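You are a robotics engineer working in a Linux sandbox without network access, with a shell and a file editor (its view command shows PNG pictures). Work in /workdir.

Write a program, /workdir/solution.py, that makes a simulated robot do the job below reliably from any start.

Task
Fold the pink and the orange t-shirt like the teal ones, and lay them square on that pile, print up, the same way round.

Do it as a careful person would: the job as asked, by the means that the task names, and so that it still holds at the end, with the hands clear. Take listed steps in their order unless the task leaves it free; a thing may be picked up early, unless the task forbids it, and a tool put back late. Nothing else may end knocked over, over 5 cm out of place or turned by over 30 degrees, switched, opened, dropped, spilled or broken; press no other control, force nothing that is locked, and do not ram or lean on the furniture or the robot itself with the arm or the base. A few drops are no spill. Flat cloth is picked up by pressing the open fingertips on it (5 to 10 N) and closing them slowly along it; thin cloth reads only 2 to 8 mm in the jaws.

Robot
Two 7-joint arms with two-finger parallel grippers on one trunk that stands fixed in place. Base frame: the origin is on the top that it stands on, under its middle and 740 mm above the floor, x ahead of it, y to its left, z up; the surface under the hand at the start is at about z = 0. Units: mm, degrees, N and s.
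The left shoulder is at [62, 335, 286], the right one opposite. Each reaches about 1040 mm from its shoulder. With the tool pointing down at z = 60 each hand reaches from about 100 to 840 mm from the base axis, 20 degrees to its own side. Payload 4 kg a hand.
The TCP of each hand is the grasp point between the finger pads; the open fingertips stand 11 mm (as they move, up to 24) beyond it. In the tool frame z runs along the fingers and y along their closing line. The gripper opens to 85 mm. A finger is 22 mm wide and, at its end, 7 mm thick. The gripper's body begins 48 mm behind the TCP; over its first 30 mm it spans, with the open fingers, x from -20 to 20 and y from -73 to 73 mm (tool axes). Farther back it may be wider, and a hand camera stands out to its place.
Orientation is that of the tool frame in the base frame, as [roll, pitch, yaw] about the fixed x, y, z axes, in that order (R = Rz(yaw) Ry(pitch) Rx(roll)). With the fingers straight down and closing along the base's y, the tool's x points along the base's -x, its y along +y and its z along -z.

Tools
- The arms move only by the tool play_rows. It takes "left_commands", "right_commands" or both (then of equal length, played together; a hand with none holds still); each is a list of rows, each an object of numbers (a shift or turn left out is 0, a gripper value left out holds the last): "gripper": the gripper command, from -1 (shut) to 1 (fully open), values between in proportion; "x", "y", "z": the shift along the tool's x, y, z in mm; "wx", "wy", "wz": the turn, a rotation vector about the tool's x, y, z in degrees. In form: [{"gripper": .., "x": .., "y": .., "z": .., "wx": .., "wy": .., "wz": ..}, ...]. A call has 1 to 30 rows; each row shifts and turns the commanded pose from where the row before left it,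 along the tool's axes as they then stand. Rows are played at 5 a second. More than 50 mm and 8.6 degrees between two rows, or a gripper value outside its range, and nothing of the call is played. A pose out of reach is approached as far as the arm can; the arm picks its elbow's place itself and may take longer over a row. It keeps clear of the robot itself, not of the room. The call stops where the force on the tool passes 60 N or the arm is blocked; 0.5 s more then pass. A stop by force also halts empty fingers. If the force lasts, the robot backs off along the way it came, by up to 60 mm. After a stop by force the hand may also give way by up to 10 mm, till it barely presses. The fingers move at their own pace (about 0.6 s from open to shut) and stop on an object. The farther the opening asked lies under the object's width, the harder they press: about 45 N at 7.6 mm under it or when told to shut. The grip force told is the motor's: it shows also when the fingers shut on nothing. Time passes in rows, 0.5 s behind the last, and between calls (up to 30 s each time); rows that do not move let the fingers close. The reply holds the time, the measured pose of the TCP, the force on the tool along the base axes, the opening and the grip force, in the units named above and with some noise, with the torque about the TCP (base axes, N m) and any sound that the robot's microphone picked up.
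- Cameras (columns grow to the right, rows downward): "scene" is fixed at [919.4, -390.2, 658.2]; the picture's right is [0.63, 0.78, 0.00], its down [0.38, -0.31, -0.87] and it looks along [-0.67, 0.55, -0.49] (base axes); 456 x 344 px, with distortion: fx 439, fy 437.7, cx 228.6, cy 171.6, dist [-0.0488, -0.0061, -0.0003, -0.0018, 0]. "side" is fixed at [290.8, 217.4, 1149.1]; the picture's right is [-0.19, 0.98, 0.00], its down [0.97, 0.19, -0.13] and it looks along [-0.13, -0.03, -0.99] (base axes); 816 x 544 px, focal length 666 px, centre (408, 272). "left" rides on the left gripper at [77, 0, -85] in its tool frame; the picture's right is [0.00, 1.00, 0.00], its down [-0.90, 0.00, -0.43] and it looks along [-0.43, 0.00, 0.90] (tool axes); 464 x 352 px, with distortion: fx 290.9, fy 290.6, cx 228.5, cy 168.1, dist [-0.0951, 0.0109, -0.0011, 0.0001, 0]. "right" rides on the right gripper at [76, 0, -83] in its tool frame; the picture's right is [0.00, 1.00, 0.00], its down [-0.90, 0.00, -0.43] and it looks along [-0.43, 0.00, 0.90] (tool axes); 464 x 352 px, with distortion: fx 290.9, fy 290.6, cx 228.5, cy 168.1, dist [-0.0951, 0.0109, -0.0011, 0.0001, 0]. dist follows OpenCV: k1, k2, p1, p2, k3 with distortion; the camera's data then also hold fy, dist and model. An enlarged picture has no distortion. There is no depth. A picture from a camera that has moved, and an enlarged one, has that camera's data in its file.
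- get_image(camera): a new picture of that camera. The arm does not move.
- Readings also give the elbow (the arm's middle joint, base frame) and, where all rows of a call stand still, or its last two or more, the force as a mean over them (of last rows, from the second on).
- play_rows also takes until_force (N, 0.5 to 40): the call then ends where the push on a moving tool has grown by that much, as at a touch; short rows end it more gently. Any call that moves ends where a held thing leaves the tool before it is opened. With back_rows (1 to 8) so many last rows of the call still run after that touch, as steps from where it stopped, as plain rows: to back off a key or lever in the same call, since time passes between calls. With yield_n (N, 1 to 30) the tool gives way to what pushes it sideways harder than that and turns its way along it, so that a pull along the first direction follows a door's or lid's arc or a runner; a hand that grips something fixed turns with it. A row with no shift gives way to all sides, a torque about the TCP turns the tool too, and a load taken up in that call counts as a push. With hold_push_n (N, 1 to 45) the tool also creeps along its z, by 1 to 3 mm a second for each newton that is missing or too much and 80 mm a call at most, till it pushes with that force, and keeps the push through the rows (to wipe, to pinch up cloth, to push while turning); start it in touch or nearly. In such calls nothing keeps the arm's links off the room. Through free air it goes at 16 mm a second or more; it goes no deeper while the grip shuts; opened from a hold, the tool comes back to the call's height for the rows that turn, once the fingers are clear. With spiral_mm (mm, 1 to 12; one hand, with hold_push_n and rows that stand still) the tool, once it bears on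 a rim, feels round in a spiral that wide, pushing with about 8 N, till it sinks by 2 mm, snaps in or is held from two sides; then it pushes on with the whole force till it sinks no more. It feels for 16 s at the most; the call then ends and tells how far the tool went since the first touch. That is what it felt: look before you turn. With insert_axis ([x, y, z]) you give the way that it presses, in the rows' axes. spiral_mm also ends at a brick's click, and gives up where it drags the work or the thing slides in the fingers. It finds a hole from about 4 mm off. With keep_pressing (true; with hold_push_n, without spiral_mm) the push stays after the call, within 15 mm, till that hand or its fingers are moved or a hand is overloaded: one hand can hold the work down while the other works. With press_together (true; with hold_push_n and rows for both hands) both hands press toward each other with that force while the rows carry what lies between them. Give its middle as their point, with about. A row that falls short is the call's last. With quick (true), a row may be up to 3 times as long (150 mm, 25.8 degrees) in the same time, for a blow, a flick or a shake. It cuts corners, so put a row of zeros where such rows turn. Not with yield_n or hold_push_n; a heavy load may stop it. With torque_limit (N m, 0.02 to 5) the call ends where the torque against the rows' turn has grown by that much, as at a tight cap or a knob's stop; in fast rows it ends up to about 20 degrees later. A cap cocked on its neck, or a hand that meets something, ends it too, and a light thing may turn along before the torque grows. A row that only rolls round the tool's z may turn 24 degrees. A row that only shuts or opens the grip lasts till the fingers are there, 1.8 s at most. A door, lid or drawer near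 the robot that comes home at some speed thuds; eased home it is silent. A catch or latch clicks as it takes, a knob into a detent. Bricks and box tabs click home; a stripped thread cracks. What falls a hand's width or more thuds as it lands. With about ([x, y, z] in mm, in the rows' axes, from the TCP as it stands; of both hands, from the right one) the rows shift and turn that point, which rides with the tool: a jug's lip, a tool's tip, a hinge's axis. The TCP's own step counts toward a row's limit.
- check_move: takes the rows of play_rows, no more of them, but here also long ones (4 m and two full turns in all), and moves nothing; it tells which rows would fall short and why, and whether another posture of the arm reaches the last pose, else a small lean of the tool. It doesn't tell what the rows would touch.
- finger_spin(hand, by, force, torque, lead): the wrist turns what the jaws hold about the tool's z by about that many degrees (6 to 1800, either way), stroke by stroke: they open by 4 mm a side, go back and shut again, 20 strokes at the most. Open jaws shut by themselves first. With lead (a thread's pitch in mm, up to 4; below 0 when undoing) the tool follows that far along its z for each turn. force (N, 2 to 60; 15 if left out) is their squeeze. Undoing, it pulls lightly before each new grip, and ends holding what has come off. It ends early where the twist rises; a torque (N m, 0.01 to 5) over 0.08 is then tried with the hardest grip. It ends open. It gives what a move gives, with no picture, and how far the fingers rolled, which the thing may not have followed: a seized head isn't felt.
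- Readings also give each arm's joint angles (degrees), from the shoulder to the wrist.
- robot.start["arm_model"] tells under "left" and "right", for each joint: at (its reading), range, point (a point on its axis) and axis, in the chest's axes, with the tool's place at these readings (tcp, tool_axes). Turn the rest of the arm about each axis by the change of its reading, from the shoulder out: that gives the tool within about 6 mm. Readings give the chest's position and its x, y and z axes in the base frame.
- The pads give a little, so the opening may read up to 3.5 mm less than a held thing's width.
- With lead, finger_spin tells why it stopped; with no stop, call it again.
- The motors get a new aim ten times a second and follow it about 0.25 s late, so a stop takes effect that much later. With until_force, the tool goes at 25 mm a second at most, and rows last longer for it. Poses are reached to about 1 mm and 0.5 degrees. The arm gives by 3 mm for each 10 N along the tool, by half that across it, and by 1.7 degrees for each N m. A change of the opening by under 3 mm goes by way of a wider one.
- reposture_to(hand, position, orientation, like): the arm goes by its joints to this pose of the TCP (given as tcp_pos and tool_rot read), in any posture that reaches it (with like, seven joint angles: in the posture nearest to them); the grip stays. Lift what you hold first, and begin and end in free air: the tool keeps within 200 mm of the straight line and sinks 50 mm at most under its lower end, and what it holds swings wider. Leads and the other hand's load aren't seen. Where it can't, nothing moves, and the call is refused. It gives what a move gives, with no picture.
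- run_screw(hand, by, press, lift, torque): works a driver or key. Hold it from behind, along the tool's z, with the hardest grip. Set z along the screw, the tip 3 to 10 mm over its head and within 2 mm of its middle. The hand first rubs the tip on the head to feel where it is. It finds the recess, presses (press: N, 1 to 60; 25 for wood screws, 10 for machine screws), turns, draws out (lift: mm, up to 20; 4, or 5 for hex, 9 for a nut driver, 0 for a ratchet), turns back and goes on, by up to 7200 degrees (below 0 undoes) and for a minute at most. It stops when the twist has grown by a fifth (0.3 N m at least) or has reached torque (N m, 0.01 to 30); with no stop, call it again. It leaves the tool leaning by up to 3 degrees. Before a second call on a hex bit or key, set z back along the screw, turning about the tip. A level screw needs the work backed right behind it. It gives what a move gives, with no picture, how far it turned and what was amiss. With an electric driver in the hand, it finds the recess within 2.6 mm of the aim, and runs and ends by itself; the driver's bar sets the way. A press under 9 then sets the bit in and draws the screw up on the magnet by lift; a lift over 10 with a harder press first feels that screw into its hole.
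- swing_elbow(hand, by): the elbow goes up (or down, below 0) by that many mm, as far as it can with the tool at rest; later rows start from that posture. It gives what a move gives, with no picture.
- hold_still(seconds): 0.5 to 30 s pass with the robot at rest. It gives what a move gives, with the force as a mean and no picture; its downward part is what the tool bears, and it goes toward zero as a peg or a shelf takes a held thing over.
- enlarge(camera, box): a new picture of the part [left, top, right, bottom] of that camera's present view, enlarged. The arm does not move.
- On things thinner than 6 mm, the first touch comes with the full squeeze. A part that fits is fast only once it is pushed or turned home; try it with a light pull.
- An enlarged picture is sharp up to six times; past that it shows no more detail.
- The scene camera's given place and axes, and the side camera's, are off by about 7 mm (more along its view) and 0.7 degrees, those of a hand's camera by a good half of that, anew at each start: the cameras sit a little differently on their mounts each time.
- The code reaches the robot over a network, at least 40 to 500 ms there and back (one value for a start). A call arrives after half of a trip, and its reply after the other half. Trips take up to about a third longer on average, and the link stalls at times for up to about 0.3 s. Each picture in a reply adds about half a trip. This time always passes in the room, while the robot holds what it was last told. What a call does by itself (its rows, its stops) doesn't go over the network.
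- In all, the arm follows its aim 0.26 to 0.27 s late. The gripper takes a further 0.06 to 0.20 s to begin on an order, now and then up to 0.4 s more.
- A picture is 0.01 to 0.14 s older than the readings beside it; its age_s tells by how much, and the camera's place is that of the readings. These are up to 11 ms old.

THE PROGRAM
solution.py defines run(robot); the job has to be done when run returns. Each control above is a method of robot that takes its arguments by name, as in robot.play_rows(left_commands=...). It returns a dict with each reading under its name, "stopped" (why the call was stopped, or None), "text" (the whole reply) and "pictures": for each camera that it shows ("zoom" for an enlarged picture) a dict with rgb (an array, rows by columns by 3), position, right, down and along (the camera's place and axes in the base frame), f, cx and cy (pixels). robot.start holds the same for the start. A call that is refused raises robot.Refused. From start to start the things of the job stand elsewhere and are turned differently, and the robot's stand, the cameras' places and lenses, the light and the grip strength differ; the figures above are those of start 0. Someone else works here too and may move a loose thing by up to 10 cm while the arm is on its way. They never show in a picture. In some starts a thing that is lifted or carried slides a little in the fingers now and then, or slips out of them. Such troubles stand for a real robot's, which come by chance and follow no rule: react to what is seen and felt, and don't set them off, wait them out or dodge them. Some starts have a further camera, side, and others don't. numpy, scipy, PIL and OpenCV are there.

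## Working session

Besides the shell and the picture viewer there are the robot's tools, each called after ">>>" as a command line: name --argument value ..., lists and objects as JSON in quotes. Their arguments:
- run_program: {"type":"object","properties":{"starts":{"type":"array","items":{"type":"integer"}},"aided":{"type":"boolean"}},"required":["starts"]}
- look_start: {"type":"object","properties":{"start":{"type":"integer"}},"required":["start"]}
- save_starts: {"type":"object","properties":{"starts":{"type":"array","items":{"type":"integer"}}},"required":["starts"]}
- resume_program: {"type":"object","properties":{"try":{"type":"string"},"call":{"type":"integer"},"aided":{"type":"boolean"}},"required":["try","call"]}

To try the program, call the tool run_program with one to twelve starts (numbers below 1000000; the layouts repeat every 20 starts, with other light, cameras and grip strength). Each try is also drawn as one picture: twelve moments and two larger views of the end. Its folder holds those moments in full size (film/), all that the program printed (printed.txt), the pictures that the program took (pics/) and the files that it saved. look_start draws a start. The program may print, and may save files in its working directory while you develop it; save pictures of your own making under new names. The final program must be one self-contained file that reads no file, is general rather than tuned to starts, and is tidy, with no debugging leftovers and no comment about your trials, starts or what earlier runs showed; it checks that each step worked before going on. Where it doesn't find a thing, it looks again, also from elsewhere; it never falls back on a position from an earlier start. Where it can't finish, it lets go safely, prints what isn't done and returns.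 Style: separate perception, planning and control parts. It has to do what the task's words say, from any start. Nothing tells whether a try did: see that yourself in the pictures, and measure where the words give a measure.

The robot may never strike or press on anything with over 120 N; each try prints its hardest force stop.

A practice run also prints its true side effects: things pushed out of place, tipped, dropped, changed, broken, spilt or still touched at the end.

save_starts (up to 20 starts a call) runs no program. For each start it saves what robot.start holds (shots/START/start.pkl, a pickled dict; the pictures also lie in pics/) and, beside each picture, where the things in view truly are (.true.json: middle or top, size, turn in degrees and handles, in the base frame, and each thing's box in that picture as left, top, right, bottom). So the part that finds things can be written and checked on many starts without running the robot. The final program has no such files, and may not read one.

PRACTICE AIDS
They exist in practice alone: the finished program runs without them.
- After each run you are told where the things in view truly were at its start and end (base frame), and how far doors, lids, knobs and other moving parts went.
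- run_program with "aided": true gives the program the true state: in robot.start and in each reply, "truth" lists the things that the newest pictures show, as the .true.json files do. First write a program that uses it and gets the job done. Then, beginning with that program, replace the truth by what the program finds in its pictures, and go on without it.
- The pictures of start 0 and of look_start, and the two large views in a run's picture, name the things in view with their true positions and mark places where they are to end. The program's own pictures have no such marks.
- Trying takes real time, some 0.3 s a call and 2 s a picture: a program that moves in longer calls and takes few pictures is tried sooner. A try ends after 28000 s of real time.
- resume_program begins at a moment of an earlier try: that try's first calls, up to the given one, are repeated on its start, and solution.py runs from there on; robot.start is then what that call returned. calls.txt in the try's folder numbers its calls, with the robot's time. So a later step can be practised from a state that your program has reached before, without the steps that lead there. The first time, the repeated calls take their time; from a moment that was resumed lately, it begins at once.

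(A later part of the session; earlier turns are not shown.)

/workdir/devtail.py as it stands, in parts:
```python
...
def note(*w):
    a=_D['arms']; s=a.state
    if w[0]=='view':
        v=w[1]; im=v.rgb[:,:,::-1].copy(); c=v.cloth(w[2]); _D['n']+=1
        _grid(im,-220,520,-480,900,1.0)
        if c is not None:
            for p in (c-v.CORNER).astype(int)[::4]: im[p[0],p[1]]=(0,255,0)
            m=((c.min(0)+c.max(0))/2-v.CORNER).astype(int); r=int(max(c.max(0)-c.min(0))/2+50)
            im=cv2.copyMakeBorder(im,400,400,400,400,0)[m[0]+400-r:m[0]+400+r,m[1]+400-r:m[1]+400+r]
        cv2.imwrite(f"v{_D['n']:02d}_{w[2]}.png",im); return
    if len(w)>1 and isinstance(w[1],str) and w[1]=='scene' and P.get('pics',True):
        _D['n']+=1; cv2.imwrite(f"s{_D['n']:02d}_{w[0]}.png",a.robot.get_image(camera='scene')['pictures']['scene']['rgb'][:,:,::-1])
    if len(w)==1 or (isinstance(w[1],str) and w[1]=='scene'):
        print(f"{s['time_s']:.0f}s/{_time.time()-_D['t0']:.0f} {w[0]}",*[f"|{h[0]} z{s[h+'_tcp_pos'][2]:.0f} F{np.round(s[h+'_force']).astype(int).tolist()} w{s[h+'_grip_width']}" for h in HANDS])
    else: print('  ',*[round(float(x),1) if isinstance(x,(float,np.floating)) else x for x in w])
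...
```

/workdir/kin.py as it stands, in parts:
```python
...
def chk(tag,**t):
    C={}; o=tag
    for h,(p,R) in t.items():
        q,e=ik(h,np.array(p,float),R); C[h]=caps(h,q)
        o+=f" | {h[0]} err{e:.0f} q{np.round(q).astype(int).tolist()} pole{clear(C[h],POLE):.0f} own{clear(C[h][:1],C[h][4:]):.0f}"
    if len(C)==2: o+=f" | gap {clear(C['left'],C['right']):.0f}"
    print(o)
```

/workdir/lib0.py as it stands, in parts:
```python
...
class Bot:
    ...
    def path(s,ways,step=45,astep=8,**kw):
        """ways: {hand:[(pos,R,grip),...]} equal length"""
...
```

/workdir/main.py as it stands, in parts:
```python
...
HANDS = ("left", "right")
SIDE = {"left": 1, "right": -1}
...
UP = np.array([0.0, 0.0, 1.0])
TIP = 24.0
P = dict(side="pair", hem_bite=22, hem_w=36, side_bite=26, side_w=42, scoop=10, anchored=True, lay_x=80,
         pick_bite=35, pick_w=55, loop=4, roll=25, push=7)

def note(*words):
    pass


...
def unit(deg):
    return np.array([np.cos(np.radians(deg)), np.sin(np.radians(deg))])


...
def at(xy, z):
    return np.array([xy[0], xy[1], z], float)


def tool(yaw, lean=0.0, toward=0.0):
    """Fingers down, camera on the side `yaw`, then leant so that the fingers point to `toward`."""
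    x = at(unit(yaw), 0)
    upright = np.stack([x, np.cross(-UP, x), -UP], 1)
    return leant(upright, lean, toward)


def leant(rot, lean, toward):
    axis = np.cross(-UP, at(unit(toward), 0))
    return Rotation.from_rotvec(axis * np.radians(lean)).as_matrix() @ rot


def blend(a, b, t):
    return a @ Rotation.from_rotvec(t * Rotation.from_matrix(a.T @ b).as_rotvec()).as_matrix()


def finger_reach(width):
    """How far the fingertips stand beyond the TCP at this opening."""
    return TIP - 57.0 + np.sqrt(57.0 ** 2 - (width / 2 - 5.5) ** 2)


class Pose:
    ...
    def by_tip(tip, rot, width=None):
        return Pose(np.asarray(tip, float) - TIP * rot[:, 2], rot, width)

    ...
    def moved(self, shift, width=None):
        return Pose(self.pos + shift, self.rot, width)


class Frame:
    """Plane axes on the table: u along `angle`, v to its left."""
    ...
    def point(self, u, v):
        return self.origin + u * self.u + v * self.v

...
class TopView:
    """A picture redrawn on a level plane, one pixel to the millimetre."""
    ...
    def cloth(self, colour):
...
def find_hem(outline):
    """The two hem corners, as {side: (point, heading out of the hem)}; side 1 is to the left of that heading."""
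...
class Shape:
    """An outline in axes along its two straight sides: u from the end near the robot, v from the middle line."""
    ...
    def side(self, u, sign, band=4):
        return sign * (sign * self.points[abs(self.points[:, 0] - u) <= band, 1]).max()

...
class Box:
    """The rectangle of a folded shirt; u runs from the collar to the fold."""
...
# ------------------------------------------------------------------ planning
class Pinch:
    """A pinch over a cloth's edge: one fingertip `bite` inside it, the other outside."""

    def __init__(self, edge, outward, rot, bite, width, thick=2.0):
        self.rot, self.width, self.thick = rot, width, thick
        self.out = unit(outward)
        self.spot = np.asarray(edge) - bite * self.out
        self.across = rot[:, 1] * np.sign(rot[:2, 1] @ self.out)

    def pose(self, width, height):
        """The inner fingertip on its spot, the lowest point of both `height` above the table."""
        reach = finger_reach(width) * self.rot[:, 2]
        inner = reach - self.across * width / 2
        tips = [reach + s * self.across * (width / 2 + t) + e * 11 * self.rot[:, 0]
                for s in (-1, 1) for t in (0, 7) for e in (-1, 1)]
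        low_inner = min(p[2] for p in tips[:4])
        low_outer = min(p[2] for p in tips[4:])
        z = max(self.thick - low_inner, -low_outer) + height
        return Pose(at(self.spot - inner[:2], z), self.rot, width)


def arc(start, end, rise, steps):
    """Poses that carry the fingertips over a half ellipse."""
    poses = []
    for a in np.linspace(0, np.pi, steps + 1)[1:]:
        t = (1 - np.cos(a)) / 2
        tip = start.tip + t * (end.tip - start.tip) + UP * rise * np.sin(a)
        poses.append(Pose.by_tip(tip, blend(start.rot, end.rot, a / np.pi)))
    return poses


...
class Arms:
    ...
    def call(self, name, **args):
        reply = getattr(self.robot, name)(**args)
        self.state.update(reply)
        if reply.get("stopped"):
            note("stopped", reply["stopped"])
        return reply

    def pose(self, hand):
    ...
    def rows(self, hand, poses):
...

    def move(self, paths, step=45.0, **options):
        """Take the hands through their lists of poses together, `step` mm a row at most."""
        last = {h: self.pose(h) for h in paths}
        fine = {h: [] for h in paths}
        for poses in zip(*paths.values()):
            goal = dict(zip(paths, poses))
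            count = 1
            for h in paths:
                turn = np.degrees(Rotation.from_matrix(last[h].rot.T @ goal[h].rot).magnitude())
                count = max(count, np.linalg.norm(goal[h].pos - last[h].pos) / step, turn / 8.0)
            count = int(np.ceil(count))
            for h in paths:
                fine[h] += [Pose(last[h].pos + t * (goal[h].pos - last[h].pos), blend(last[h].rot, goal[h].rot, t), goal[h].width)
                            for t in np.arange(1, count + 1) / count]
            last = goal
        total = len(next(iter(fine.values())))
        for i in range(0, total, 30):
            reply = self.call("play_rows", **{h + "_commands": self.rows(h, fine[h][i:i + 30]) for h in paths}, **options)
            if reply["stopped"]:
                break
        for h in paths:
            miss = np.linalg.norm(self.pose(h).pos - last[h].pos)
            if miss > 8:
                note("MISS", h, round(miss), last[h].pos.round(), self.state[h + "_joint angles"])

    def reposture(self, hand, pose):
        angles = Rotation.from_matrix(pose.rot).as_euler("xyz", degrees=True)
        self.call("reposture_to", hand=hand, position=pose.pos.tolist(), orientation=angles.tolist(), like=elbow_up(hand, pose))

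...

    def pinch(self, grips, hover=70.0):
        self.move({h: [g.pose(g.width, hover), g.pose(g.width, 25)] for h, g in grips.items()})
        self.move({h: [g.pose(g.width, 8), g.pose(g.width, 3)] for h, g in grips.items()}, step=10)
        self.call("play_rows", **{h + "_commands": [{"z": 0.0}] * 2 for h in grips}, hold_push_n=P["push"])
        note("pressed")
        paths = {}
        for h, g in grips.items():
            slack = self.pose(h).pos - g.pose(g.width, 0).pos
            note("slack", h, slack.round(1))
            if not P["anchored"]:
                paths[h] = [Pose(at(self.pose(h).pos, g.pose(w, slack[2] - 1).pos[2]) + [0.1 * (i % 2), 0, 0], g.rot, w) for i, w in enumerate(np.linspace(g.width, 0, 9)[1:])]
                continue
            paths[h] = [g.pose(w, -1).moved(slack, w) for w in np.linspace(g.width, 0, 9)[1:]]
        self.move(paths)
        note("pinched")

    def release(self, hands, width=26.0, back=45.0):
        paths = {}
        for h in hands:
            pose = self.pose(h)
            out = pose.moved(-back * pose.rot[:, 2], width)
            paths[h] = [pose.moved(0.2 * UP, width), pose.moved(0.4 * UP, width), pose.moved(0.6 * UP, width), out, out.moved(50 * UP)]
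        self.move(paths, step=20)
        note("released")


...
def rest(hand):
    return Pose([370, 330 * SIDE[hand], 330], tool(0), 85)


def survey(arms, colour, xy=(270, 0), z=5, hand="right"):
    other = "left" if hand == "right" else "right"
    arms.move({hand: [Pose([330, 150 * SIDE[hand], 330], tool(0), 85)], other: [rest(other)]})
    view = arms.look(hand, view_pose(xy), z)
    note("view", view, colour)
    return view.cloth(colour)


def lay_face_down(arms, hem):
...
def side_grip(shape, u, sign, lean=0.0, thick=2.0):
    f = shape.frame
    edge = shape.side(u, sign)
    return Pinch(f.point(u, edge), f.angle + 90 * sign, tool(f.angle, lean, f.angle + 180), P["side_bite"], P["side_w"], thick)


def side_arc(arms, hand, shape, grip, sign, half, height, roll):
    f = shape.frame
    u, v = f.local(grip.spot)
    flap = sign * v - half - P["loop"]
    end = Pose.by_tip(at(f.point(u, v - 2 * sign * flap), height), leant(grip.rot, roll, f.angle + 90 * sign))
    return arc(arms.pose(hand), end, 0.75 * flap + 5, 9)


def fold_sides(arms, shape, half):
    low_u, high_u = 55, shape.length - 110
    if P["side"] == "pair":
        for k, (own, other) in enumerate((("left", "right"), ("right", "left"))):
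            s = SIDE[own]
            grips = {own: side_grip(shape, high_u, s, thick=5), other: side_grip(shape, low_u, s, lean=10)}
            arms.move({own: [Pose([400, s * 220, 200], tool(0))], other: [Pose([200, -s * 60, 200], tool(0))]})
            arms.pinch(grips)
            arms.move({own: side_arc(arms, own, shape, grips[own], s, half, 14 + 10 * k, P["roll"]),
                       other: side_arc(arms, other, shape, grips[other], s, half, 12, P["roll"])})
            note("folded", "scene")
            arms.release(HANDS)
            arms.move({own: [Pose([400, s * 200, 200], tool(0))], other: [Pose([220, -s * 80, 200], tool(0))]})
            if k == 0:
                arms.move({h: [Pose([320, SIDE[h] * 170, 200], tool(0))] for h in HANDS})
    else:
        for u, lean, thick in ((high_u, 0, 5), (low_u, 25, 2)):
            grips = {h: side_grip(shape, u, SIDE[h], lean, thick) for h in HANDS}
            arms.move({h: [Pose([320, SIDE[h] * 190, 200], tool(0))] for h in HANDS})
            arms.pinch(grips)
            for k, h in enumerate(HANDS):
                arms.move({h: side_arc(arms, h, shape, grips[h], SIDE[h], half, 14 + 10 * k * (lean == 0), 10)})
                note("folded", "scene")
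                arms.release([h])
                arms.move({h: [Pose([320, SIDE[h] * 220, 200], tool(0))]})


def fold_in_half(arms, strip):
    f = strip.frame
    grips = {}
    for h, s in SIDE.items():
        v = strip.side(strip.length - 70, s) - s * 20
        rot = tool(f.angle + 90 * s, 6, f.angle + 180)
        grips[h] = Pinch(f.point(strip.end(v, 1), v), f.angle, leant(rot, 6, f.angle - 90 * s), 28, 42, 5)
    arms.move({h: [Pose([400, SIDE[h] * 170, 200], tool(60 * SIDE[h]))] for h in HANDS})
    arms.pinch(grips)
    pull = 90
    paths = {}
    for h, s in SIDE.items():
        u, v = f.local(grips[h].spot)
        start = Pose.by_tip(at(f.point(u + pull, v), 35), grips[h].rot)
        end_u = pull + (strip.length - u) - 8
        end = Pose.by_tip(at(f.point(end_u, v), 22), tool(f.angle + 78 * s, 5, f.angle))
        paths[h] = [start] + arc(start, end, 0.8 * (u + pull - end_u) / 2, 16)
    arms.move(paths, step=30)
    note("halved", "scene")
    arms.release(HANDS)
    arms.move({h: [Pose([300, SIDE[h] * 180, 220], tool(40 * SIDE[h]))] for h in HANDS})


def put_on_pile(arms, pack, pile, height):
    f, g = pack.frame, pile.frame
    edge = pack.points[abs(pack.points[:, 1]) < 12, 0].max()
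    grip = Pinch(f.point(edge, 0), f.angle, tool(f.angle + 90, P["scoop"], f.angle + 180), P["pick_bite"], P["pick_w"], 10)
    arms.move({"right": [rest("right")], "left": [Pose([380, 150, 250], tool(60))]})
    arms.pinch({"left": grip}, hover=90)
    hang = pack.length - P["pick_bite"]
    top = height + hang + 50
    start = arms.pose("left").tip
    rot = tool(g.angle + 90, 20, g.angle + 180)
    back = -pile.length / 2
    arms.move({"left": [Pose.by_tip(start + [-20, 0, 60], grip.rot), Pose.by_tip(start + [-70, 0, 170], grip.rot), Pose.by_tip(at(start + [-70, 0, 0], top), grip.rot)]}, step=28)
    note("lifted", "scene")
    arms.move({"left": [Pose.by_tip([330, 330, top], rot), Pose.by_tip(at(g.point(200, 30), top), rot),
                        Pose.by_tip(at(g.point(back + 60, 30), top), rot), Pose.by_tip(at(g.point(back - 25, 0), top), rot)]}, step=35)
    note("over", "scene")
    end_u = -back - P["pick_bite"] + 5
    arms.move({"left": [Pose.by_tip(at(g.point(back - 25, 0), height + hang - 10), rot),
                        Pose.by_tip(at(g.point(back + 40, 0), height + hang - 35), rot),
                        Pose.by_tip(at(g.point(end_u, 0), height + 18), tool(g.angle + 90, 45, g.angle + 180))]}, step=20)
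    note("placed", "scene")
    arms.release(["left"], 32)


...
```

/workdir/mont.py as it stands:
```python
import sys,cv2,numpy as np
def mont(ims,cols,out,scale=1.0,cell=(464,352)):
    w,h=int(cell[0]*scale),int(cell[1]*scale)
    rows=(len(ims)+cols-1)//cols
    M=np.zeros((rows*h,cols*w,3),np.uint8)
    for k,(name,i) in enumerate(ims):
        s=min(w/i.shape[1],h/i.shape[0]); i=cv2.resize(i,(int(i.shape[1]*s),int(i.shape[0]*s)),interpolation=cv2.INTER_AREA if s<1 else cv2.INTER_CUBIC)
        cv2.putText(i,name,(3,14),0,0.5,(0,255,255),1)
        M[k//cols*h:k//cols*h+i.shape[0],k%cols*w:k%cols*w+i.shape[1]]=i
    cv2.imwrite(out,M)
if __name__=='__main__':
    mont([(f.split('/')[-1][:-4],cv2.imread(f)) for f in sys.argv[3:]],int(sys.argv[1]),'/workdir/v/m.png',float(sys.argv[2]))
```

View /workdir/v/m.png

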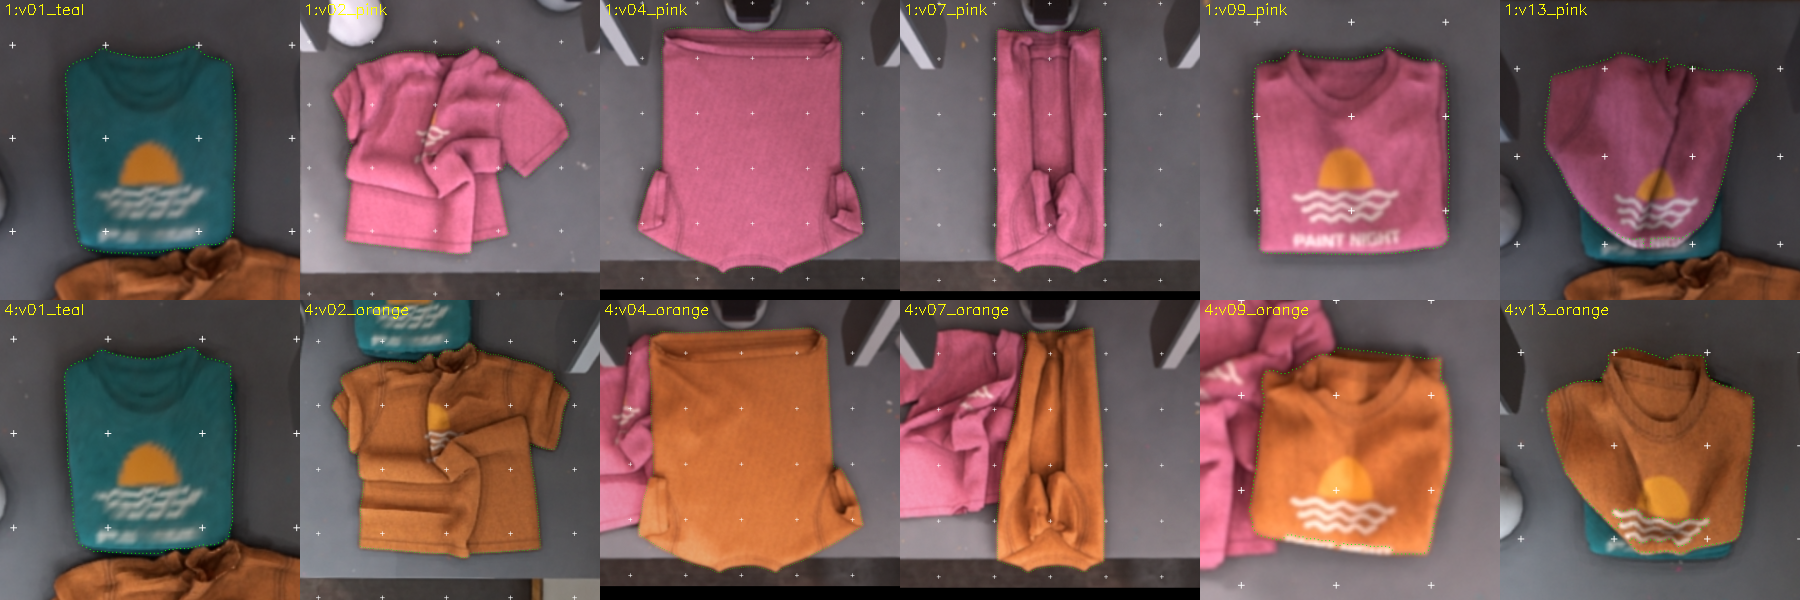

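```bash
cd /workdir && cat > e.py <<'EOF'
from kin import *
from main import tool, leant, Pose
def T(tip,R): return (Pose.by_tip(tip,R).pos,R)
for xl in (173,220,250,283):
  for y in (-65,0):
    for la,ra in ((0,0),(8,8),(12,12),(5,20)):
        L=leant(tool(0,8,90),la,0); R=leant(tool(10,8,100),ra,180)
        chk(f"x{xl} y{y} l{la} r{ra}",left=T([xl,y,2],L),right=T([xl+154,y,2],R))
EOF
python3 e.py | cut -c1-200
```

```text
x173 y-65 l0 r0 | l err0 q[77, 43, 2, 105, 1, 41, -76] pole83 own307 | r err0 q[40, 36, 2, 125, -28, 18, -2] pole222 own264 | gap 10
x173 y-65 l8 r8 | l err0 q[82, 42, 2, 106, 13, 39, -92] pole50 own303 | r err0 q[35, 38, 2, 118, -27, 30, -1] pole233 own285 | gap 42
x173 y-65 l12 r12 | l err0 q[85, 43, 2, 107, 18, 39, -100] pole33 own301 | r err0 q[34, 40, 2, 114, -26, 36, 0] pole237 own290 | gap 59
x173 y-65 l5 r20 | l err0 q[80, 42, 2, 106, 8, 39, -86] pole63 own305 | r err0 q[31, 45, 2, 107, -26, 47, 0] pole243 own300 | gap 61
x173 y0 l0 r0 | l err0 q[74, 38, 2, 117, 2, 33, -75] pole84 own246 | r err0 q[47, 38, 2, 116, -21, 22, -17] pole200 own308 | gap 10
x173 y0 l8 r8 | l err0 q[81, 38, 2, 119, 16, 31, -94] pole55 own241 | r err0 q[43, 41, 2, 110, -25, 33, -10] pole214 own326 | gap 42
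x173 y0 l12 r12 | l err0 q[84, 38, 2, 120, 23, 31, -105] pole36 own239 | r err0 q[41, 43, 2, 107, -26, 39, -9] pole220 own331 | gap 59
x173 y0 l5 r20 | l err0 q[79, 38, 2, 118, 11, 31, -87] pole70 own243 | r err0 q[37, 47, 2, 100, -27, 50, -7] pole229 own340 | gap 61
x220 y-65 l0 r0 | l err0 q[71, 44, 2, 102, 2, 42, -71] pole112 own324 | r err0 q[35, 38, 2, 118, -22, 23, -4] pole233 own302 | gap 10
x220 y-65 l8 r8 | l err0 q[77, 43, 2, 105, 13, 39, -87] pole84 own318 | r err0 q[32, 41, 2, 110, -23, 35, -2] pole240 own325 | gap 42
x220 y-65 l12 r12 | l err0 q[79, 43, 2, 106, 20, 38, -95] pole68 own316 | r err0 q[30, 43, 2, 106, -23, 41, -1] pole243 own330 | gap 59
x220 y-65 l5 r20 | l err0 q[74, 43, 2, 104, 9, 40, -81] pole95 own320 | r err0 q[28, 48, 2, 98, -23, 52, -1] pole247 own340 | gap 61
x220 y0 l0 r0 | l err0 q[68, 39, 2, 114, 3, 34, -70] pole127 own266 | r err0 q[43, 41, 2, 110, -18, 27, -15] pole214 own342 | gap 10
x220 y0 l8 r8 | l err0 q[74, 39, 2, 117, 17, 31, -89] pole96 own259 | r err0 q[39, 44, 2, 103, -22, 38, -10] pole225 own362 | gap 42
x220 y0 l12 r12 | l err0 q[78, 39, 2, 118, 25, 31, -99] pole77 own256 | r err0 q[37, 46, 2, 99, -23, 44, -9] pole229 own367 | gap 59
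x220 y0 l5 r20 | l err0 q[72, 39, 2, 116, 12, 32, -81] pole109 own261 | r err0 q[34, 50, 2, 91, -24, 55, -7] pole236 own376 | gap 61
x250 y-65 l0 r0 | l err0 q[68, 44, 2, 99, 3, 44, -68] pole130 own337 | r err0 q[33, 40, 2, 113, -20, 26, -4] pole238 own327 | gap 10
x250 y-65 l8 r8 | l err0 q[73, 44, 2, 103, 14, 40, -83] pole103 own331 | r err0 q[30, 43, 2, 105, -21, 39, -2] pole244 own351 | gap 42
x250 y-65 l12 r12 | l err0 q[76, 44, 2, 104, 20, 39, -92] pole89 own327 | r err0 q[29, 45, 2, 101, -21, 44, -2] pole246 own356 | gap 59
x250 y-65 l5 r20 | l err0 q[71, 44, 2, 102, 9, 41, -77] pole113 own333 | r err0 q[26, 50, 2, 93, -21, 56, -2] pole250 own367 | gap 61
x250 y0 l0 r0 | l err0 q[64, 40, 2, 111, 4, 36, -66] pole147 own281 | r err0 q[40, 42, 2, 105, -17, 30, -14] pole222 own365 | gap 10
x250 y0 l8 r8 | l err0 q[70, 39, 2, 115, 18, 32, -85] pole118 own273 | r err0 q[37, 46, 2, 98, -20, 42, -10] pole230 own386 | gap 42
x250 y0 l12 r12 | l err0 q[73, 39, 2, 116, 25, 31, -95] pole102 own270 | r err0 q[35, 48, 2, 94, -21, 47, -9] pole234 own391 | gap 59
x250 y0 l5 r20 | l err0 q[68, 39, 2, 114, 12, 33, -77] pole130 own276 | r err0 q[32, 52, 2, 85, -23, 59, -8] pole239 own400 | gap 61
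x283 y-65 l0 r0 | l err0 q[64, 46, 2, 96, 3, 45, -65] pole147 own354 | r err0 q[31, 42, 2, 107, -18, 30, -4] pole242 own355 | gap 10
x283 y-65 l8 r8 | l err0 q[69, 44, 2, 100, 14, 40, -80] pole122 own346 | r err0 q[28, 45, 2, 99, -19, 42, -3] pole247 own378 | gap 42
x283 y-65 l12 r12 | l err0 q[72, 44, 2, 102, 20, 39, -88] pole109 own342 | r err0 q[27, 47, 2, 95, -19, 48, -2] pole249 own386 | gap 59
x283 y-65 l5 r20 | l err0 q[67, 45, 2, 99, 10, 42, -74] pole132 own349 | r err0 q[25, 52, 2, 86, -20, 60, -2] pole252 own396 | gap 61
x283 y0 l0 r0 | l err0 q[60, 41, 2, 108, 5, 38, -63] pole165 own300 | r err0 q[37, 44, 2, 100, -16, 33, -13] pole228 own391 | gap 10
x283 y0 l8 r8 | l err0 q[66, 40, 2, 112, 18, 33, -80] pole139 own291 | r err0 q[34, 48, 2, 92, -19, 45, -10] pole235 own413 | gap 42
x283 y0 l12 r12 | l err0 q[69, 40, 2, 114, 26, 31, -91] pole126 own287 | r err0 q[33, 50, 2, 87, -20, 51, -9] pole238 own418 | gap 59
x283 y0 l5 r20 | l err0 q[64, 40, 2, 111, 12, 34, -73] pole149 own294 | r err0 q[31, 55, 2, 78, -21, 63, -8] pole243 own428 | gap 61
```

```bash
cd /workdir && cp main.py main_v1.py && python3 - <<'EOF'
import re
s=open('main.py').read()
s=s.replace('''P = dict(side="pair", hem_bite=22, hem_w=36, side_bite=26, side_w=42, scoop=10, anchored=True, lay_x=80,
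         pick_bite=35, pick_w=55, loop=4, roll=25, push=7)''','''P = dict(hem_bite=26, hem_w=40, side_bite=26, side_w=42, scoop=10, lay_x=86, pull=130, bias=0,
         pick_bite=30, pick_w=52, loop=-6, roll=25, push=7, pick_push=7, pick_roll=0, pick_u=45, thick=8)''')
a=s.index('    def move(self, paths'); b=s.index('    def reposture(')
s=s[:a]+'''    def subdivide(self, paths, step):
        last = {h: self.pose(h) for h in paths}
        fine = {h: [] for h in paths}
        for poses in zip(*paths.values()):
            goal = dict(zip(paths, poses))
            count = 1
            for h in paths:
                turn = np.degrees(Rotation.from_matrix(last[h].rot.T @ goal[h].rot).magnitude())
                count = max(count, np.linalg.norm(goal[h].pos - last[h].pos) / step, turn / 8.0)
            count = int(np.ceil(count - 0.05))
            for h in paths:
                fine[h] += [Pose(last[h].pos + t * (goal[h].pos - last[h].pos), blend(last[h].rot, goal[h].rot, t), goal[h].width)
                            for t in np.arange(1, count + 1) / count]
            last = goal
        return fine

    def move(self, paths, step=45.0, **options):
        """Take the hands through their lists of poses together, `step` mm a row at most."""
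        goals = {h: path[-1] for h, path in paths.items()}
        while any(paths.values()):
            fine = self.subdivide(paths, step)
            reply = self.call("play_rows", **{h + "_commands": self.rows(h, fine[h][:30]) for h in fine}, **options)
            if reply["stopped"]:
                break
            paths = {h: fine[h][30:] for h in fine}
        for h in goals:
            miss = np.linalg.norm(self.pose(h).pos - goals[h].pos)
            if miss > 8:
                note("MISS", h, round(miss), goals[h].pos.round(), self.state[h + "_joint angles"])

'''+s[b:]
# pinch with optional roll
a=s.index('class Pinch:'); b=s.index('def arc(')
s=s[:a]+'''class Pinch:
    """A pinch over a cloth's edge: one fingertip `bite` inside it, the other outside."""

    def __init__(self, edge, outward, rot, bite, width, thick=2.0, roll=0.0):
        self.rot, self.width, self.thick, self.roll = rot, width, thick, roll
        self.outward = outward
        self.spot = np.asarray(edge) - bite * unit(outward)

    def pose(self, width, height):
        """The inner fingertip on its spot, the lowest point of both `height` above the table."""
        rot = leant(self.rot, self.roll * (1 - width / self.width) ** 2, self.outward + 180)
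        across = rot[:, 1] * np.sign(rot[:2, 1] @ unit(self.outward))
        reach = finger_reach(width) * rot[:, 2]
        inner = reach - across * width / 2
        tips = [reach + s * across * (width / 2 + t) + e * 11 * rot[:, 0] for s in (-1, 1) for t in (0, 7) for e in (-1, 1)]
        low_inner = min(p[2] for p in tips[:4])
        low_outer = min(p[2] for p in tips[4:])
        z = max(self.thick - low_inner, -low_outer) + height
        return Pose(at(self.spot - inner[:2], z), rot, width)


'''+s[b:]
a=s.index('    def pinch(self'); b=s.index('    def release(')
s=s[:a]+'''    def pinch(self, grips, hover=70.0, push=7):
        self.move({h: [g.pose(g.width, hover), g.pose(g.width, 25)] for h, g in grips.items()})
        self.move({h: [g.pose(g.width, 8), g.pose(g.width, 3)] for h, g in grips.items()}, step=10)
        self.call("play_rows", **{h + "_commands": [{"z": 0.0}] * 2 for h in grips}, hold_push_n=push)
        note("pressed")
        paths = {}
        for h, g in grips.items():
            slack = self.pose(h).pos - g.pose(g.width, 0).pos
            note("slack", h, slack.round(1))
            paths[h] = [g.pose(w, -1).moved(slack, w) for w in np.linspace(g.width, 0, 9)[1:]]
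        self.move(paths)
        note("pinched")

'''+s[b:]
a=s.index('def fold_sides('); b=s.index('def fold_in_half(')
s=s[:a]+'''def fold_sides(arms, shape, half):
    low_u, high_u = 55, shape.length - 110
    for k, (own, other) in enumerate((("left", "right"), ("right", "left"))):
        s = SIDE[own]
        grips = {own: side_grip(shape, high_u, s, thick=5), other: side_grip(shape, low_u, s, lean=10)}
        arms.move({own: [Pose([400, s * 220, 200], tool(0))], other: [Pose([200, -s * 60, 200], tool(0))]})
        arms.pinch(grips)
        arms.move({own: side_arc(arms, own, shape, grips[own], s, half, 14 + 10 * k, P["roll"]),
                   other: side_arc(arms, other, shape, grips[other], s, half, 12, P["roll"])})
        note("folded", "scene")
        arms.release(HANDS)
        arms.move({own: [Pose([400, s * 200, 200], tool(0))], other: [Pose([220, -s * 80, 200], tool(0))]})
        if k == 0:
            arms.move({h: [Pose([320, SIDE[h] * 170, 200], tool(0))] for h in HANDS})


'''+s[b:]
s=s.replace('pull = 90\n','pull = P["pull"]\n').replace('at(f.point(end_u, v), 22)','at(f.point(end_u, v + P["bias"]), 22)')
a=s.index('def put_on_pile(')
s=s[:a]+'''def held(middle, angle, span, z, left_rot, right_rot):
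    """Both hands on a level edge that runs along `angle`."""
    half = span / 2 * unit(angle)
    return {"left": Pose.by_tip(at(middle - half, z), left_rot), "right": Pose.by_tip(at(middle + half, z), right_rot)}


def through(*stations):
    return {h: [station[h] for station in stations] for h in HANDS}


def reaching(way, lean):
    return tool(way - 90, lean, way)


def put_on_pile(arms, pack, pile, height):
    f, g = pack.frame, pile.frame
    bite = P["pick_bite"]
    us = {"left": P["pick_u"] - pack.length / 2, "right": pack.length / 2 - 24}
    span = us["right"] - us["left"]
    grips = {}
    for h, u in us.items():
        edge = pack.points[abs(pack.points[:, 0] - u) < 10, 1].min()
        rot = tool(f.angle + (0 if h == "left" else 10), P["scoop"], f.angle + 90)
        rot = leant(rot, 7, f.angle + (0 if h == "left" else 180))
        grips[h] = Pinch(f.point(u, edge), f.angle - 90, rot, bite, P["pick_w"], P["thick"], P["pick_roll"])
    arms.move({"left": [Pose([230, 60, 220], tool(0))], "right": [Pose([400, -150, 220], tool(0))]})
    if not P.get("dry"):
        arms.pinch(grips, hover=80, push=P["pick_push"])
    hang = pack.width - bite
    top = height + hang + 50
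    middle = np.mean([grip.spot for grip in grips.values()], 0)
    rots = [grips[h].pose(0, 0).rot for h in HANDS]
    arms.move(through(held(middle + 15 * f.v, f.angle, span, 60, *rots),
                      held(middle + 70 * f.v, f.angle, span, 150, *rots),
                      held(middle + 90 * f.v + [30, 0], f.angle - 8, span, top, tool(f.angle - 8, 5, f.angle), reaching(f.angle + 85, 25))), step=25)
    note("lifted", "scene")
    u = sum(us.values()) / 2
    far, near = pack.width / 2 + 12, bite - pack.width / 2
    arms.move(through(held(np.array([400, 170]), -30, span, top, tool(-30), reaching(70, 28)),
                      held(np.array([350, 420]), -45, span, top, tool(-40), reaching(70, 45)),
                      held(g.point(190, 62), g.angle - 20, span, top, tool(g.angle - 20), reaching(90, 65)),
                      held(g.point(u, far), g.angle, span, top, tool(g.angle), reaching(110, 72))), step=35)
    note("over", "scene")
    arms.move(through(held(g.point(u, far), g.angle, span, height + hang + 5, tool(g.angle), reaching(110, 72)),
                      held(g.point(u, far - 45), g.angle, span, height + hang - 22, tool(g.angle), reaching(114, 68)),
                      held(g.point(u, near + 40), g.angle, span, height + 70, tool(g.angle, 8, -45), reaching(122, 58)),
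                      held(g.point(u, near), g.angle, span, height + 16, tool(g.angle, 14, -45), reaching(130, 50))), step=16)
    note("placed", "scene")
    arms.release(HANDS, 28)
    arms.move({"right": [Pose([330, 330, 200], reaching(90, 40)), Pose([400, 50, 280], tool(0, 10, 90)), rest("right")]})


def pile_view(arms, height):
    rot = tool(0, 12, 0)
    arms.reposture("left", Pose(np.array([130, 560, 440]) - rot @ np.array([77.0, 0.0, -85.0]), rot))
    arms.move({"left": [arms.pose("left").moved(0.2 * UP, 85)] * 3})
    note("elbow", arms.state["left_elbow"], arms.state["left_joint angles"])
    return TopView(arms.robot.get_image(camera="left")["pictures"]["left"], height)


def run(robot):
    arms = Arms(robot)
    for h in HANDS:
        arms.reposture(h, rest(h))
    view = pile_view(arms, 42)
    note("view", view, "teal")
    pile = Box(view.cloth("teal"), 0)
    note("pile", pile.frame.origin, pile.frame.angle, pile.length, pile.width)
    height = 42
    for colour in P.get("colours", ("pink", "orange")):
        arms.reposture("left", rest("left"))
        if P.get("dry"):
            pack = Box(np.array([[170, -88], [390, -88], [390, 88], [170, 88]] + [[x, -88] for x in range(170, 390, 4)]), 0)
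            put_on_pile(arms, pack, pile, height + 8)
            height += 25
            continue
        if colour == "pink":
            outline = survey(arms, colour, (270, -180))
        else:
            outline = survey(arms, colour, (300, 580), hand="left")
        hem = find_hem(outline)
        note("hem", hem)
        lay_face_down(arms, hem)
        shape = Shape(survey(arms, colour))
        note("flat", shape.frame.origin, shape.frame.angle, shape.length, shape.side(120, 1), shape.side(120, -1))
        fold_sides(arms, shape, pile.width / 2)
        strip = Shape(survey(arms, colour, z=10), 40, 330)
        note("strip", strip.frame.origin, strip.frame.angle, strip.length, [(round(strip.side(u, 1)), round(strip.side(u, -1))) for u in (40, 140, 240, 340)])
        fold_in_half(arms, strip)
        pack = Box(survey(arms, colour, z=18, hand="left"), 0)
        note("pack", pack.frame.origin, pack.frame.angle, pack.length, pack.width)
        put_on_pile(arms, pack, pile, height)
        height += 25
        view = pile_view(arms, height)
        note("view", view, colour)
        box = Box(view.cloth(colour), 0)
        note("result", box.frame.origin, box.frame.angle, box.length, box.width)
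'''
s=s.replace('''        if reply.get("stopped"):
            note("stopped", reply["stopped"])
''','''        if reply.get("stopped"):
            note("stopped", reply["stopped"])
        note("call", name)
''')
open('main.py','w').write(s)
d=open('devtail.py').read()
d=d.replace("    if w[0]=='view':","""    if w[0]=='call':
        if P.get('trace'): print(f"      {s['time_s']:.0f} {w[1]}",*[f"|{h[0]} {np.round(s[h+'_tcp_pos']).astype(int).tolist()} e{np.round(s[h+'_elbow']).astype(int).tolist()} q{np.round(s[h+'_joint angles']).astype(int).tolist()}" for h in HANDS])
        return
    if w[0]=='view':""",1)
open('devtail.py','w').write(d)
EOF
cat > var.py <<'EOF'
VAR={0:dict(dry=True,trace=True),12:dict(dry=True,trace=True,colours=['pink'])}
EOF
cat main.py devtail.py var.py > solution.py; python3 -c "import solution"
```

```text
(no output)
```

>>> run_program --starts '[0,12]'

```text
start 0: the program ran to its end; ended at 99 s after 25 calls; force stops 0; side effects: none; picture: runs/007_start0/film.png
truly, at the start (base frame, mm): pink t-shirt middle [233.0, -104.0, 9.0]; orange t-shirt middle [260.0, 602.0, 9.0]
truly, at the end (base frame, mm): pink t-shirt middle [233.0, -104.0, 9.0]; orange t-shirt middle [260.0, 602.0, 9.0]; folded teal t-shirt middle [9.0, 545.0, 31.0], turned 91.0 degrees; folded teal t-shirt middle [10.0, 553.0, 10.0], turned 89.0 degrees
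VAR 0 {'dry': True, 'trace': True}

start 12: the program ran to its end; ended at 58 s after 15 calls; force stops 0; side effects: none; picture: runs/007_start12/film.png
truly, at the start (base frame, mm): pink t-shirt middle [247.0, -192.0, 9.0]; orange t-shirt middle [259.0, 552.0, 9.0]
truly, at the end (base frame, mm): pink t-shirt middle [247.0, -192.0, 9.0]; orange t-shirt middle [259.0, 552.0, 9.0]; folded teal t-shirt middle [9.0, 495.0, 31.0], turned 91.0 degrees; folded teal t-shirt middle [9.0, 503.0, 10.0], turned 89.0 degrees
VAR 12 {'dry': True, 'trace': True, 'colours': ['pink']}
```

```bash
cd /workdir && cat runs/007_start0/log.txt | cut -c1-230 | head -24; cat runs/007_start12/log.txt | cut -c1-230 | tail -16
```

```text
VAR 0 {'dry': True, 'trace': True}
      9 reposture_to |l [370, 330, 330] e[66, 337, 706] q[0, 0, 0, 102, 0, 78, 0] |r [372, -53, 344] e[153, -274, 690] q[34, 15, -10, 82, 3, 83, 136]
      16 reposture_to |l [370, 330, 330] e[66, 337, 706] q[0, 0, 0, 102, 0, 78, 0] |r [370, -330, 330] e[62, -336, 703] q[-6, 0, -6, 102, 0, 78, 1]
      23 reposture_to |l [72, 560, 340] e[78, 261, 698] q[-108, -10, -4, 110, -12, 83, 106] |r [370, -330, 330] e[62, -336, 703] q[-6, 0, -6, 102, 0, 78, 1]
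      24 play_rows |l [73, 560, 340] e[78, 261, 698] q[-108, -10, -4, 110, -12, 83, 106] |r [370, -330, 330] e[62, -336, 703] q[-6, 0, -6, 102, 0, 78, 1]
   elbow [77.6, 260.7, 698.4] [-107.7, -10.1, -3.9, 110.4, -12.3, 82.6, 105.9]
   pile [ 23.2 548.6] 1.8 216.0 179.1
      31 reposture_to |l [370, 329, 330] e[59, 334, 709] q[-19, 1, -19, 102, 0, 78, 0] |r [370, -330, 330] e[62, -336, 703] q[-6, 0, -6, 102, 0, 78, 1]
      34 play_rows |l [231, 61, 222] e[138, 313, 700] q[18, 12, -46, 114, 10, 58, -69] |r [401, -150, 218] e[178, -306, 685] q[15, 17, -16, 104, 6, 60, -34]
      39 play_rows |l [242, 41, 269] e[114, 311, 705] q[26, 8, -40, 107, 11, 64, -62] |r [394, 11, 269] e[177, -309, 690] q[13, 16, -25, 102, -16, 47, -32]
39s/38 lifted |l z269 F[0, -1, 0] w85.2 |r z269 F[0, 1, 0] w85.2
      46 play_rows |l [-43, 648, 269] e[54, 377, 700] q[-92, 6, 18, 108, -2, 66, 109] |r [115, 629, 256] e[239, 39, 375] q[65, 78, -60, 34, 8, 20, -36]
46s/46 over |l z269 F[0, 0, 1] w85.2 |r z256 F[0, 0, 0] w85.2
      51 play_rows |l [-46, 491, 90] e[-1, 470, 677] q[-111, 21, 20, 138, -13, 38, 141] |r [122, 481, 79] e[309, 2, 368] q[54, 80, -56, 50, 13, 37, -27]
51s/52 placed |l z90 F[0, 0, 0] w85.2 |r z79 F[0, 0, 0] w85.2
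      55 play_rows |l [-53, 500, 185] e[40, 377, 702] q[-107, 7, 22, 128, -5, 60, 131] |r [145, 455, 158] e[323, -31, 429] q[50, 71, -57, 54, 11, 41, -30]
55s/55 released |l z185 F[1, 0, 0] w27.7 |r z158 F[1, 1, -1] w27.5
      61 play_rows |l [-53, 500, 185] e[42, 376, 702] q[-107, 7, 22, 128, -5, 60, 131] |r [373, -329, 329] e[66, -340, 707] q[-16, 1, -16, 101, 0, 78, 0]
      68 reposture_to |l [370, 330, 330] e[66, 342, 708] q[-35, 2, -36, 101, 1, 78, -1] |r [373, -329, 329] e[66, -340, 707] q[-16, 1, -16, 101, 0, 78, 0]
      71 play_rows |l [230, 58, 218] e[167, 316, 696] q[12, 15, -56, 114, 16, 58, -75] |r [397, -151, 220] e[186, -318, 686] q[8, 18, -26, 105, 9, 60, -37]
      76 play_rows |l [245, 43, 296] e[120, 324, 701] q[14, 8, -53, 103, 12, 70, -62] |r [395, 11, 293] e[178, -327, 690] q[5, 17, -36, 99, -10, 51, -38]
76s/74 lifted |l z296 F[1, 1, 1] w27.7 |r z293 F[1, 0, 0] w85.0
      84 play_rows |l [-46, 647, 292] e[60, 370, 703] q[-82, 5, 29, 105, -3, 71, 110] |r [112, 630, 278] e[234, 41, 381] q[66, 78, -63, 31, 15, 22, -42]
84s/82 over |l z292 F[1, -1, 0] w27.7 |r z278 F[1, 1, 0] w85.0
   pile [ 17.  499.5] 1.2 222.4 190.0
      31 reposture_to |l [370, 330, 330] e[64, 344, 708] q[-35, 2, -35, 101, 1, 78, -1] |r [370, -330, 330] e[64, -338, 708] q[-16, 1, -15, 102, 0, 78, 0]
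      33 play_rows |l [230, 59, 221] e[154, 317, 695] q[14, 14, -52, 114, 13, 58, -72] |r [399, -150, 220] e[190, -318, 689] q[8, 18, -25, 104, 9, 60, -37]
      38 play_rows |l [244, 43, 270] e[122, 317, 700] q[18, 10, -50, 107, 13, 65, -64] |r [394, 11, 266] e[188, -326, 685] q[5, 18, -36, 102, -10, 46, -37]
38s/39 lifted |l z270 F[1, 0, 0] w85.3 |r z266 F[0, -1, 0] w85.1
      45 play_rows |l [-49, 600, 271] e[53, 331, 708] q[-75, -1, 38, 114, 1, 66, 111] |r [111, 579, 252] e[290, 5, 406] q[57, 74, -63, 54, 21, 9, -48]
45s/46 over |l z271 F[0, 0, 0] w85.3 |r z252 F[0, 0, 0] w85.1
      50 play_rows |l [-50, 459, 111] e[42, 441, 692] q[-95, 15, 45, 142, -16, 40, 152] |r [114, 448, 109] e[348, -39, 389] q[46, 77, -62, 67, 23, 24, -38]
   MISS left 26 [-51. 444.  89.] [-95.4, 15.1, 44.9, 142.3, -15.8, 39.5, 152.5]
   MISS right 33 [116. 429.  81.] [46.4, 76.6, -62.1, 67.3, 23.2, 24.0, -37.9]
50s/53 placed |l z111 F[0, 0, 0] w85.3 |r z109 F[0, -1, 0] w85.1
      52 play_rows |l [-54, 461, 127] e[49, 419, 696] q[-93, 12, 47, 140, -12, 44, 149] |r [114, 448, 108] e[346, -40, 390] q[47, 76, -62, 67, 23, 24, -38]
   MISS left 78 [-56. 465. 205.] [-93.4, 12.0, 46.6, 140.4, -11.9, 43.5, 148.6]
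   MISS right 85 [135. 419. 185.] [46.6, 76.5, -61.8, 67.1, 23.1, 24.4, -38.1]
52s/55 released |l z127 F[-1, 0, 0] w27.2 |r z108 F[0, 0, 0] w27.4
      58 play_rows |l [-54, 460, 126] e[45, 420, 696] q[-94, 12, 47, 140, -12, 43, 149] |r [374, -329, 331] e[68, -342, 708] q[-29, 2, -30, 100, 1, 78, -1]
```

```bash
cd /workdir && cat runs/007_start12/calls.txt; cat > var.py <<'EOF'
VAR={}
def ENTRY(robot):
    arms=Arms(robot)
    g=Frame([9,495],1); span=150; u=10; near=-58; far=100; height=42
    for la,lw,way,lean in ((14,-45,130,50),(22,-60,130,50),(14,-45,145,50),(22,-60,145,50),(22,-80,150,40),(22,-60,160,50),(30,-60,150,55)):
        p=through(held(g.point(u, far - 45), g.angle, span, height + 130, tool(g.angle), reaching(118, 68)),
                      held(g.point(u, near + 40), g.angle, span, height + 70, tool(g.angle, la*.6, lw), reaching(way-10, 58)),
                      held(g.point(u, near), g.angle, span, height + 16, tool(g.angle, la, lw), reaching(way, lean)))
        f=arms.subdivide(p,30)
        r=robot.check_move(**{h+'_commands':arms.rows(h,f[h]) for h in f})
        print(la,lw,way,lean,len(f['left']),r['text'][:700])
EOF
cat main.py devtail.py var.py > solution.py
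```

```text
1 8.3 s reposture_to
2 16.4 s reposture_to
3 22.6 s reposture_to
4 23.9 s play_rows
5 24.1 s get_image
6 30.8 s reposture_to
7 33.3 s play_rows
8 37.6 s play_rows
9 37.7 s get_image
10 44.6 s play_rows
11 44.8 s get_image
12 49.6 s play_rows
13 49.7 s get_image
14 51.9 s play_rows
15 57.8 s play_rows
```

>>> resume_program --try "007_start12" --call 9

```text
start 12: the program ran to its end; ended at 39 s after 7 calls; force stops 0; side effects: none; picture: runs/008_start12/film.png
truly, at the start (base frame, mm): pink t-shirt middle [247.0, -192.0, 9.0]; orange t-shirt middle [259.0, 552.0, 9.0]
truly, at the end (base frame, mm): pink t-shirt middle [247.0, -192.0, 9.0]; orange t-shirt middle [259.0, 552.0, 9.0]
VAR 12 None
```

```bash
cd /workdir && cat runs/008_start12/log.txt | cut -c1-600
```

```text
VAR 12 None
14 -45 130 50 28 left hand would fall short: row 9, 10, 11, 12, 13, 14, 15, 16, 22, 23, 24, 25, 26, 27, 28 (row 9: the arm would meet the robot's body; short by 17.0 mm and 0.0 degrees; another posture of the arm reaches the last pose)
right hand would fall short: row 16, 25, 26, 27, 28 (row 16: the arm would meet the other arm; short by 6.0 mm and 1.0 degrees; no clear posture reaches the last pose from here; it does with the tool turned by [-13.0, -2.0, 8.0] degrees about the base axes)
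22 -60 130 50 27 left hand would fall short: row 9, 10, 11, 12, 13, 14, 15, 16, 22, 23, 24, 25, 26, 27 (row 9: the arm would meet the robot's body; short by 17.0 mm and 0.0 degrees; another posture of the arm reaches the last pose)
right hand would fall short: row 16, 24, 26, 27 (row 16: the arm would meet the other arm; short by 6.0 mm and 1.0 degrees; no clear posture reaches the last pose from here; it does with the tool turned by [-13.0, -2.0, 8.0] degrees about the base axes)
14 -45 145 50 28 left hand would fall short: row 9, 10, 11, 12, 13, 14, 15, 16, 22, 23, 24, 25, 26, 27, 28 (row 9: the arm would meet the robot's body; short by 17.0 mm and 0.0 degrees; another posture of the arm reaches the last pose)
right hand would fall short: row 16 (row 16: the arm would meet the other arm; short by 6.0 mm and 1.0 degrees; another posture of the arm reaches the last pose)
22 -60 145 50 27 left hand would fall short: row 9, 10, 11, 12, 13, 14, 15, 16, 22, 23, 24, 25, 26, 27 (row 9: the arm would meet the robot's body; short by 17.0 mm and 0.0 degrees; another posture of the arm reaches the last pose)
right hand would fall short: row 16 (row 16: the arm would meet the other arm; short by 6.0 mm and 1.0 degrees; another posture of the arm reaches the last pose)
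22 -80 150 40 27 left hand would fall short: row 9, 10, 11, 12, 13, 14, 15, 16, 22, 23, 24, 25, 26, 27 (row 9: the arm would meet the robot's body; short by 17.0 mm and 0.0 degrees; another posture of the arm reaches the last pose)
right hand would fall short: row 16 (row 16: the arm would meet the other arm; short by 6.0 mm and 1.0 degrees; another posture of the arm reaches the last pose)
22 -60 160 50 29 left hand would fall short: row 9, 10, 11, 12, 13, 14, 15, 16, 22, 23, 24, 25, 26, 27, 28, 29 (row 9: the arm would meet the robot's body; short by 17.0 mm and 0.0 degrees; another posture of the arm reaches the last pose)
right hand would fall short: row 16 (row 16: the arm would meet the other arm; short by 6.0 mm and 1.0 degrees; no clear posture reaches the last pose from here; it does with the tool turned by [10.0, 8.0, -8.0] degrees about the base axes)
30 -60 150 55 27 left hand would fall short: row 9, 10, 11, 12, 13, 14, 15, 16, 22, 23, 24, 25, 26, 27 (row 9: the arm would meet the robot's body; short by 17.0 mm and 0.0 degrees; another posture of the arm reaches the last pose)
right hand would fall short: row 16 (row 16: the arm would meet the other arm; short by 6.0 mm and 1.0 degrees; another posture of the arm reaches the last pose)
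```

>>> resume_program --try "007_start12" --call 11

```text
start 12: the program ran to its end; ended at 46 s after 7 calls; force stops 0; side effects: none; picture: runs/009_start12/film.png
truly, at the start (base frame, mm): pink t-shirt middle [247.0, -192.0, 9.0]; orange t-shirt middle [259.0, 552.0, 9.0]
truly, at the end (base frame, mm): pink t-shirt middle [247.0, -192.0, 9.0]; orange t-shirt middle [259.0, 552.0, 9.0]; folded teal t-shirt middle [9.0, 495.0, 31.0], turned 91.0 degrees; folded teal t-shirt middle [9.0, 503.0, 10.0], turned 89.0 degrees
VAR 12 None
```

```bash
cd /workdir && cat runs/009_start12/log.txt | cut -c1-600
```

```text
VAR 12 None
14 -45 130 50 10 right hand would fall short: row 7, 9, 10 (row 7: the arm would meet the robot's body; short by 22.0 mm and 3.0 degrees; no clear posture reaches the last pose from here; it does with the tool turned by [-12.0, -2.0, 8.0] degrees about the base axes)
22 -60 130 50 9 right hand would fall short: row 6, 7, 9 (row 6: the arm would meet the robot's body; short by 28.0 mm and 3.0 degrees; no clear posture reaches the last pose from here; it does with the tool turned by [-12.0, -2.0, 8.0] degrees about the base axes)
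14 -45 145 50 10 every row is in reach
22 -60 145 50 9 every row is in reach
22 -80 150 40 9 every row is in reach
22 -60 160 50 11 every row is in reach
30 -60 150 55 9 every row is in reach
```

```bash
cd /workdir && ls runs/006_start8/pics runs/006_start1/pics | head -40; python3 - <<'EOF'
import glob,cv2
from mont import mont
ims=[]
for s in (1,2,3,4,6,7,8,11):
    fs=sorted(glob.glob(f'runs/006_start{s}/pics/*.png'))
    fs=[f for f in fs if 'scene' not in f and not f.split('/')[-1].startswith('000')]
    ims.append((f'{s}',cv2.imread(fs[1])))
mont(ims,4,'v/m.png',0.9)
EOF
```

```text
runs/006_start1/pics:
000_left.json
000_left.png
000_right.json
000_right.png
000_scene.json
000_scene.png
000_side.json
000_side.png
006_left.json
006_left.png
010_right.json
010_right.png
019_scene.json
019_scene.png
027_right.json
027_right.png
036_scene.json
036_scene.png
049_scene.json
049_scene.png
055_right.json
055_right.png
065_scene.json
065_scene.png
071_right.json
071_right.png
080_scene.json
080_scene.png
082_scene.json
082_scene.png
084_scene.json
084_scene.png
089_left.json
089_left.png

runs/006_start8/pics:
000_left.json
000_left.png
000_right.json
```

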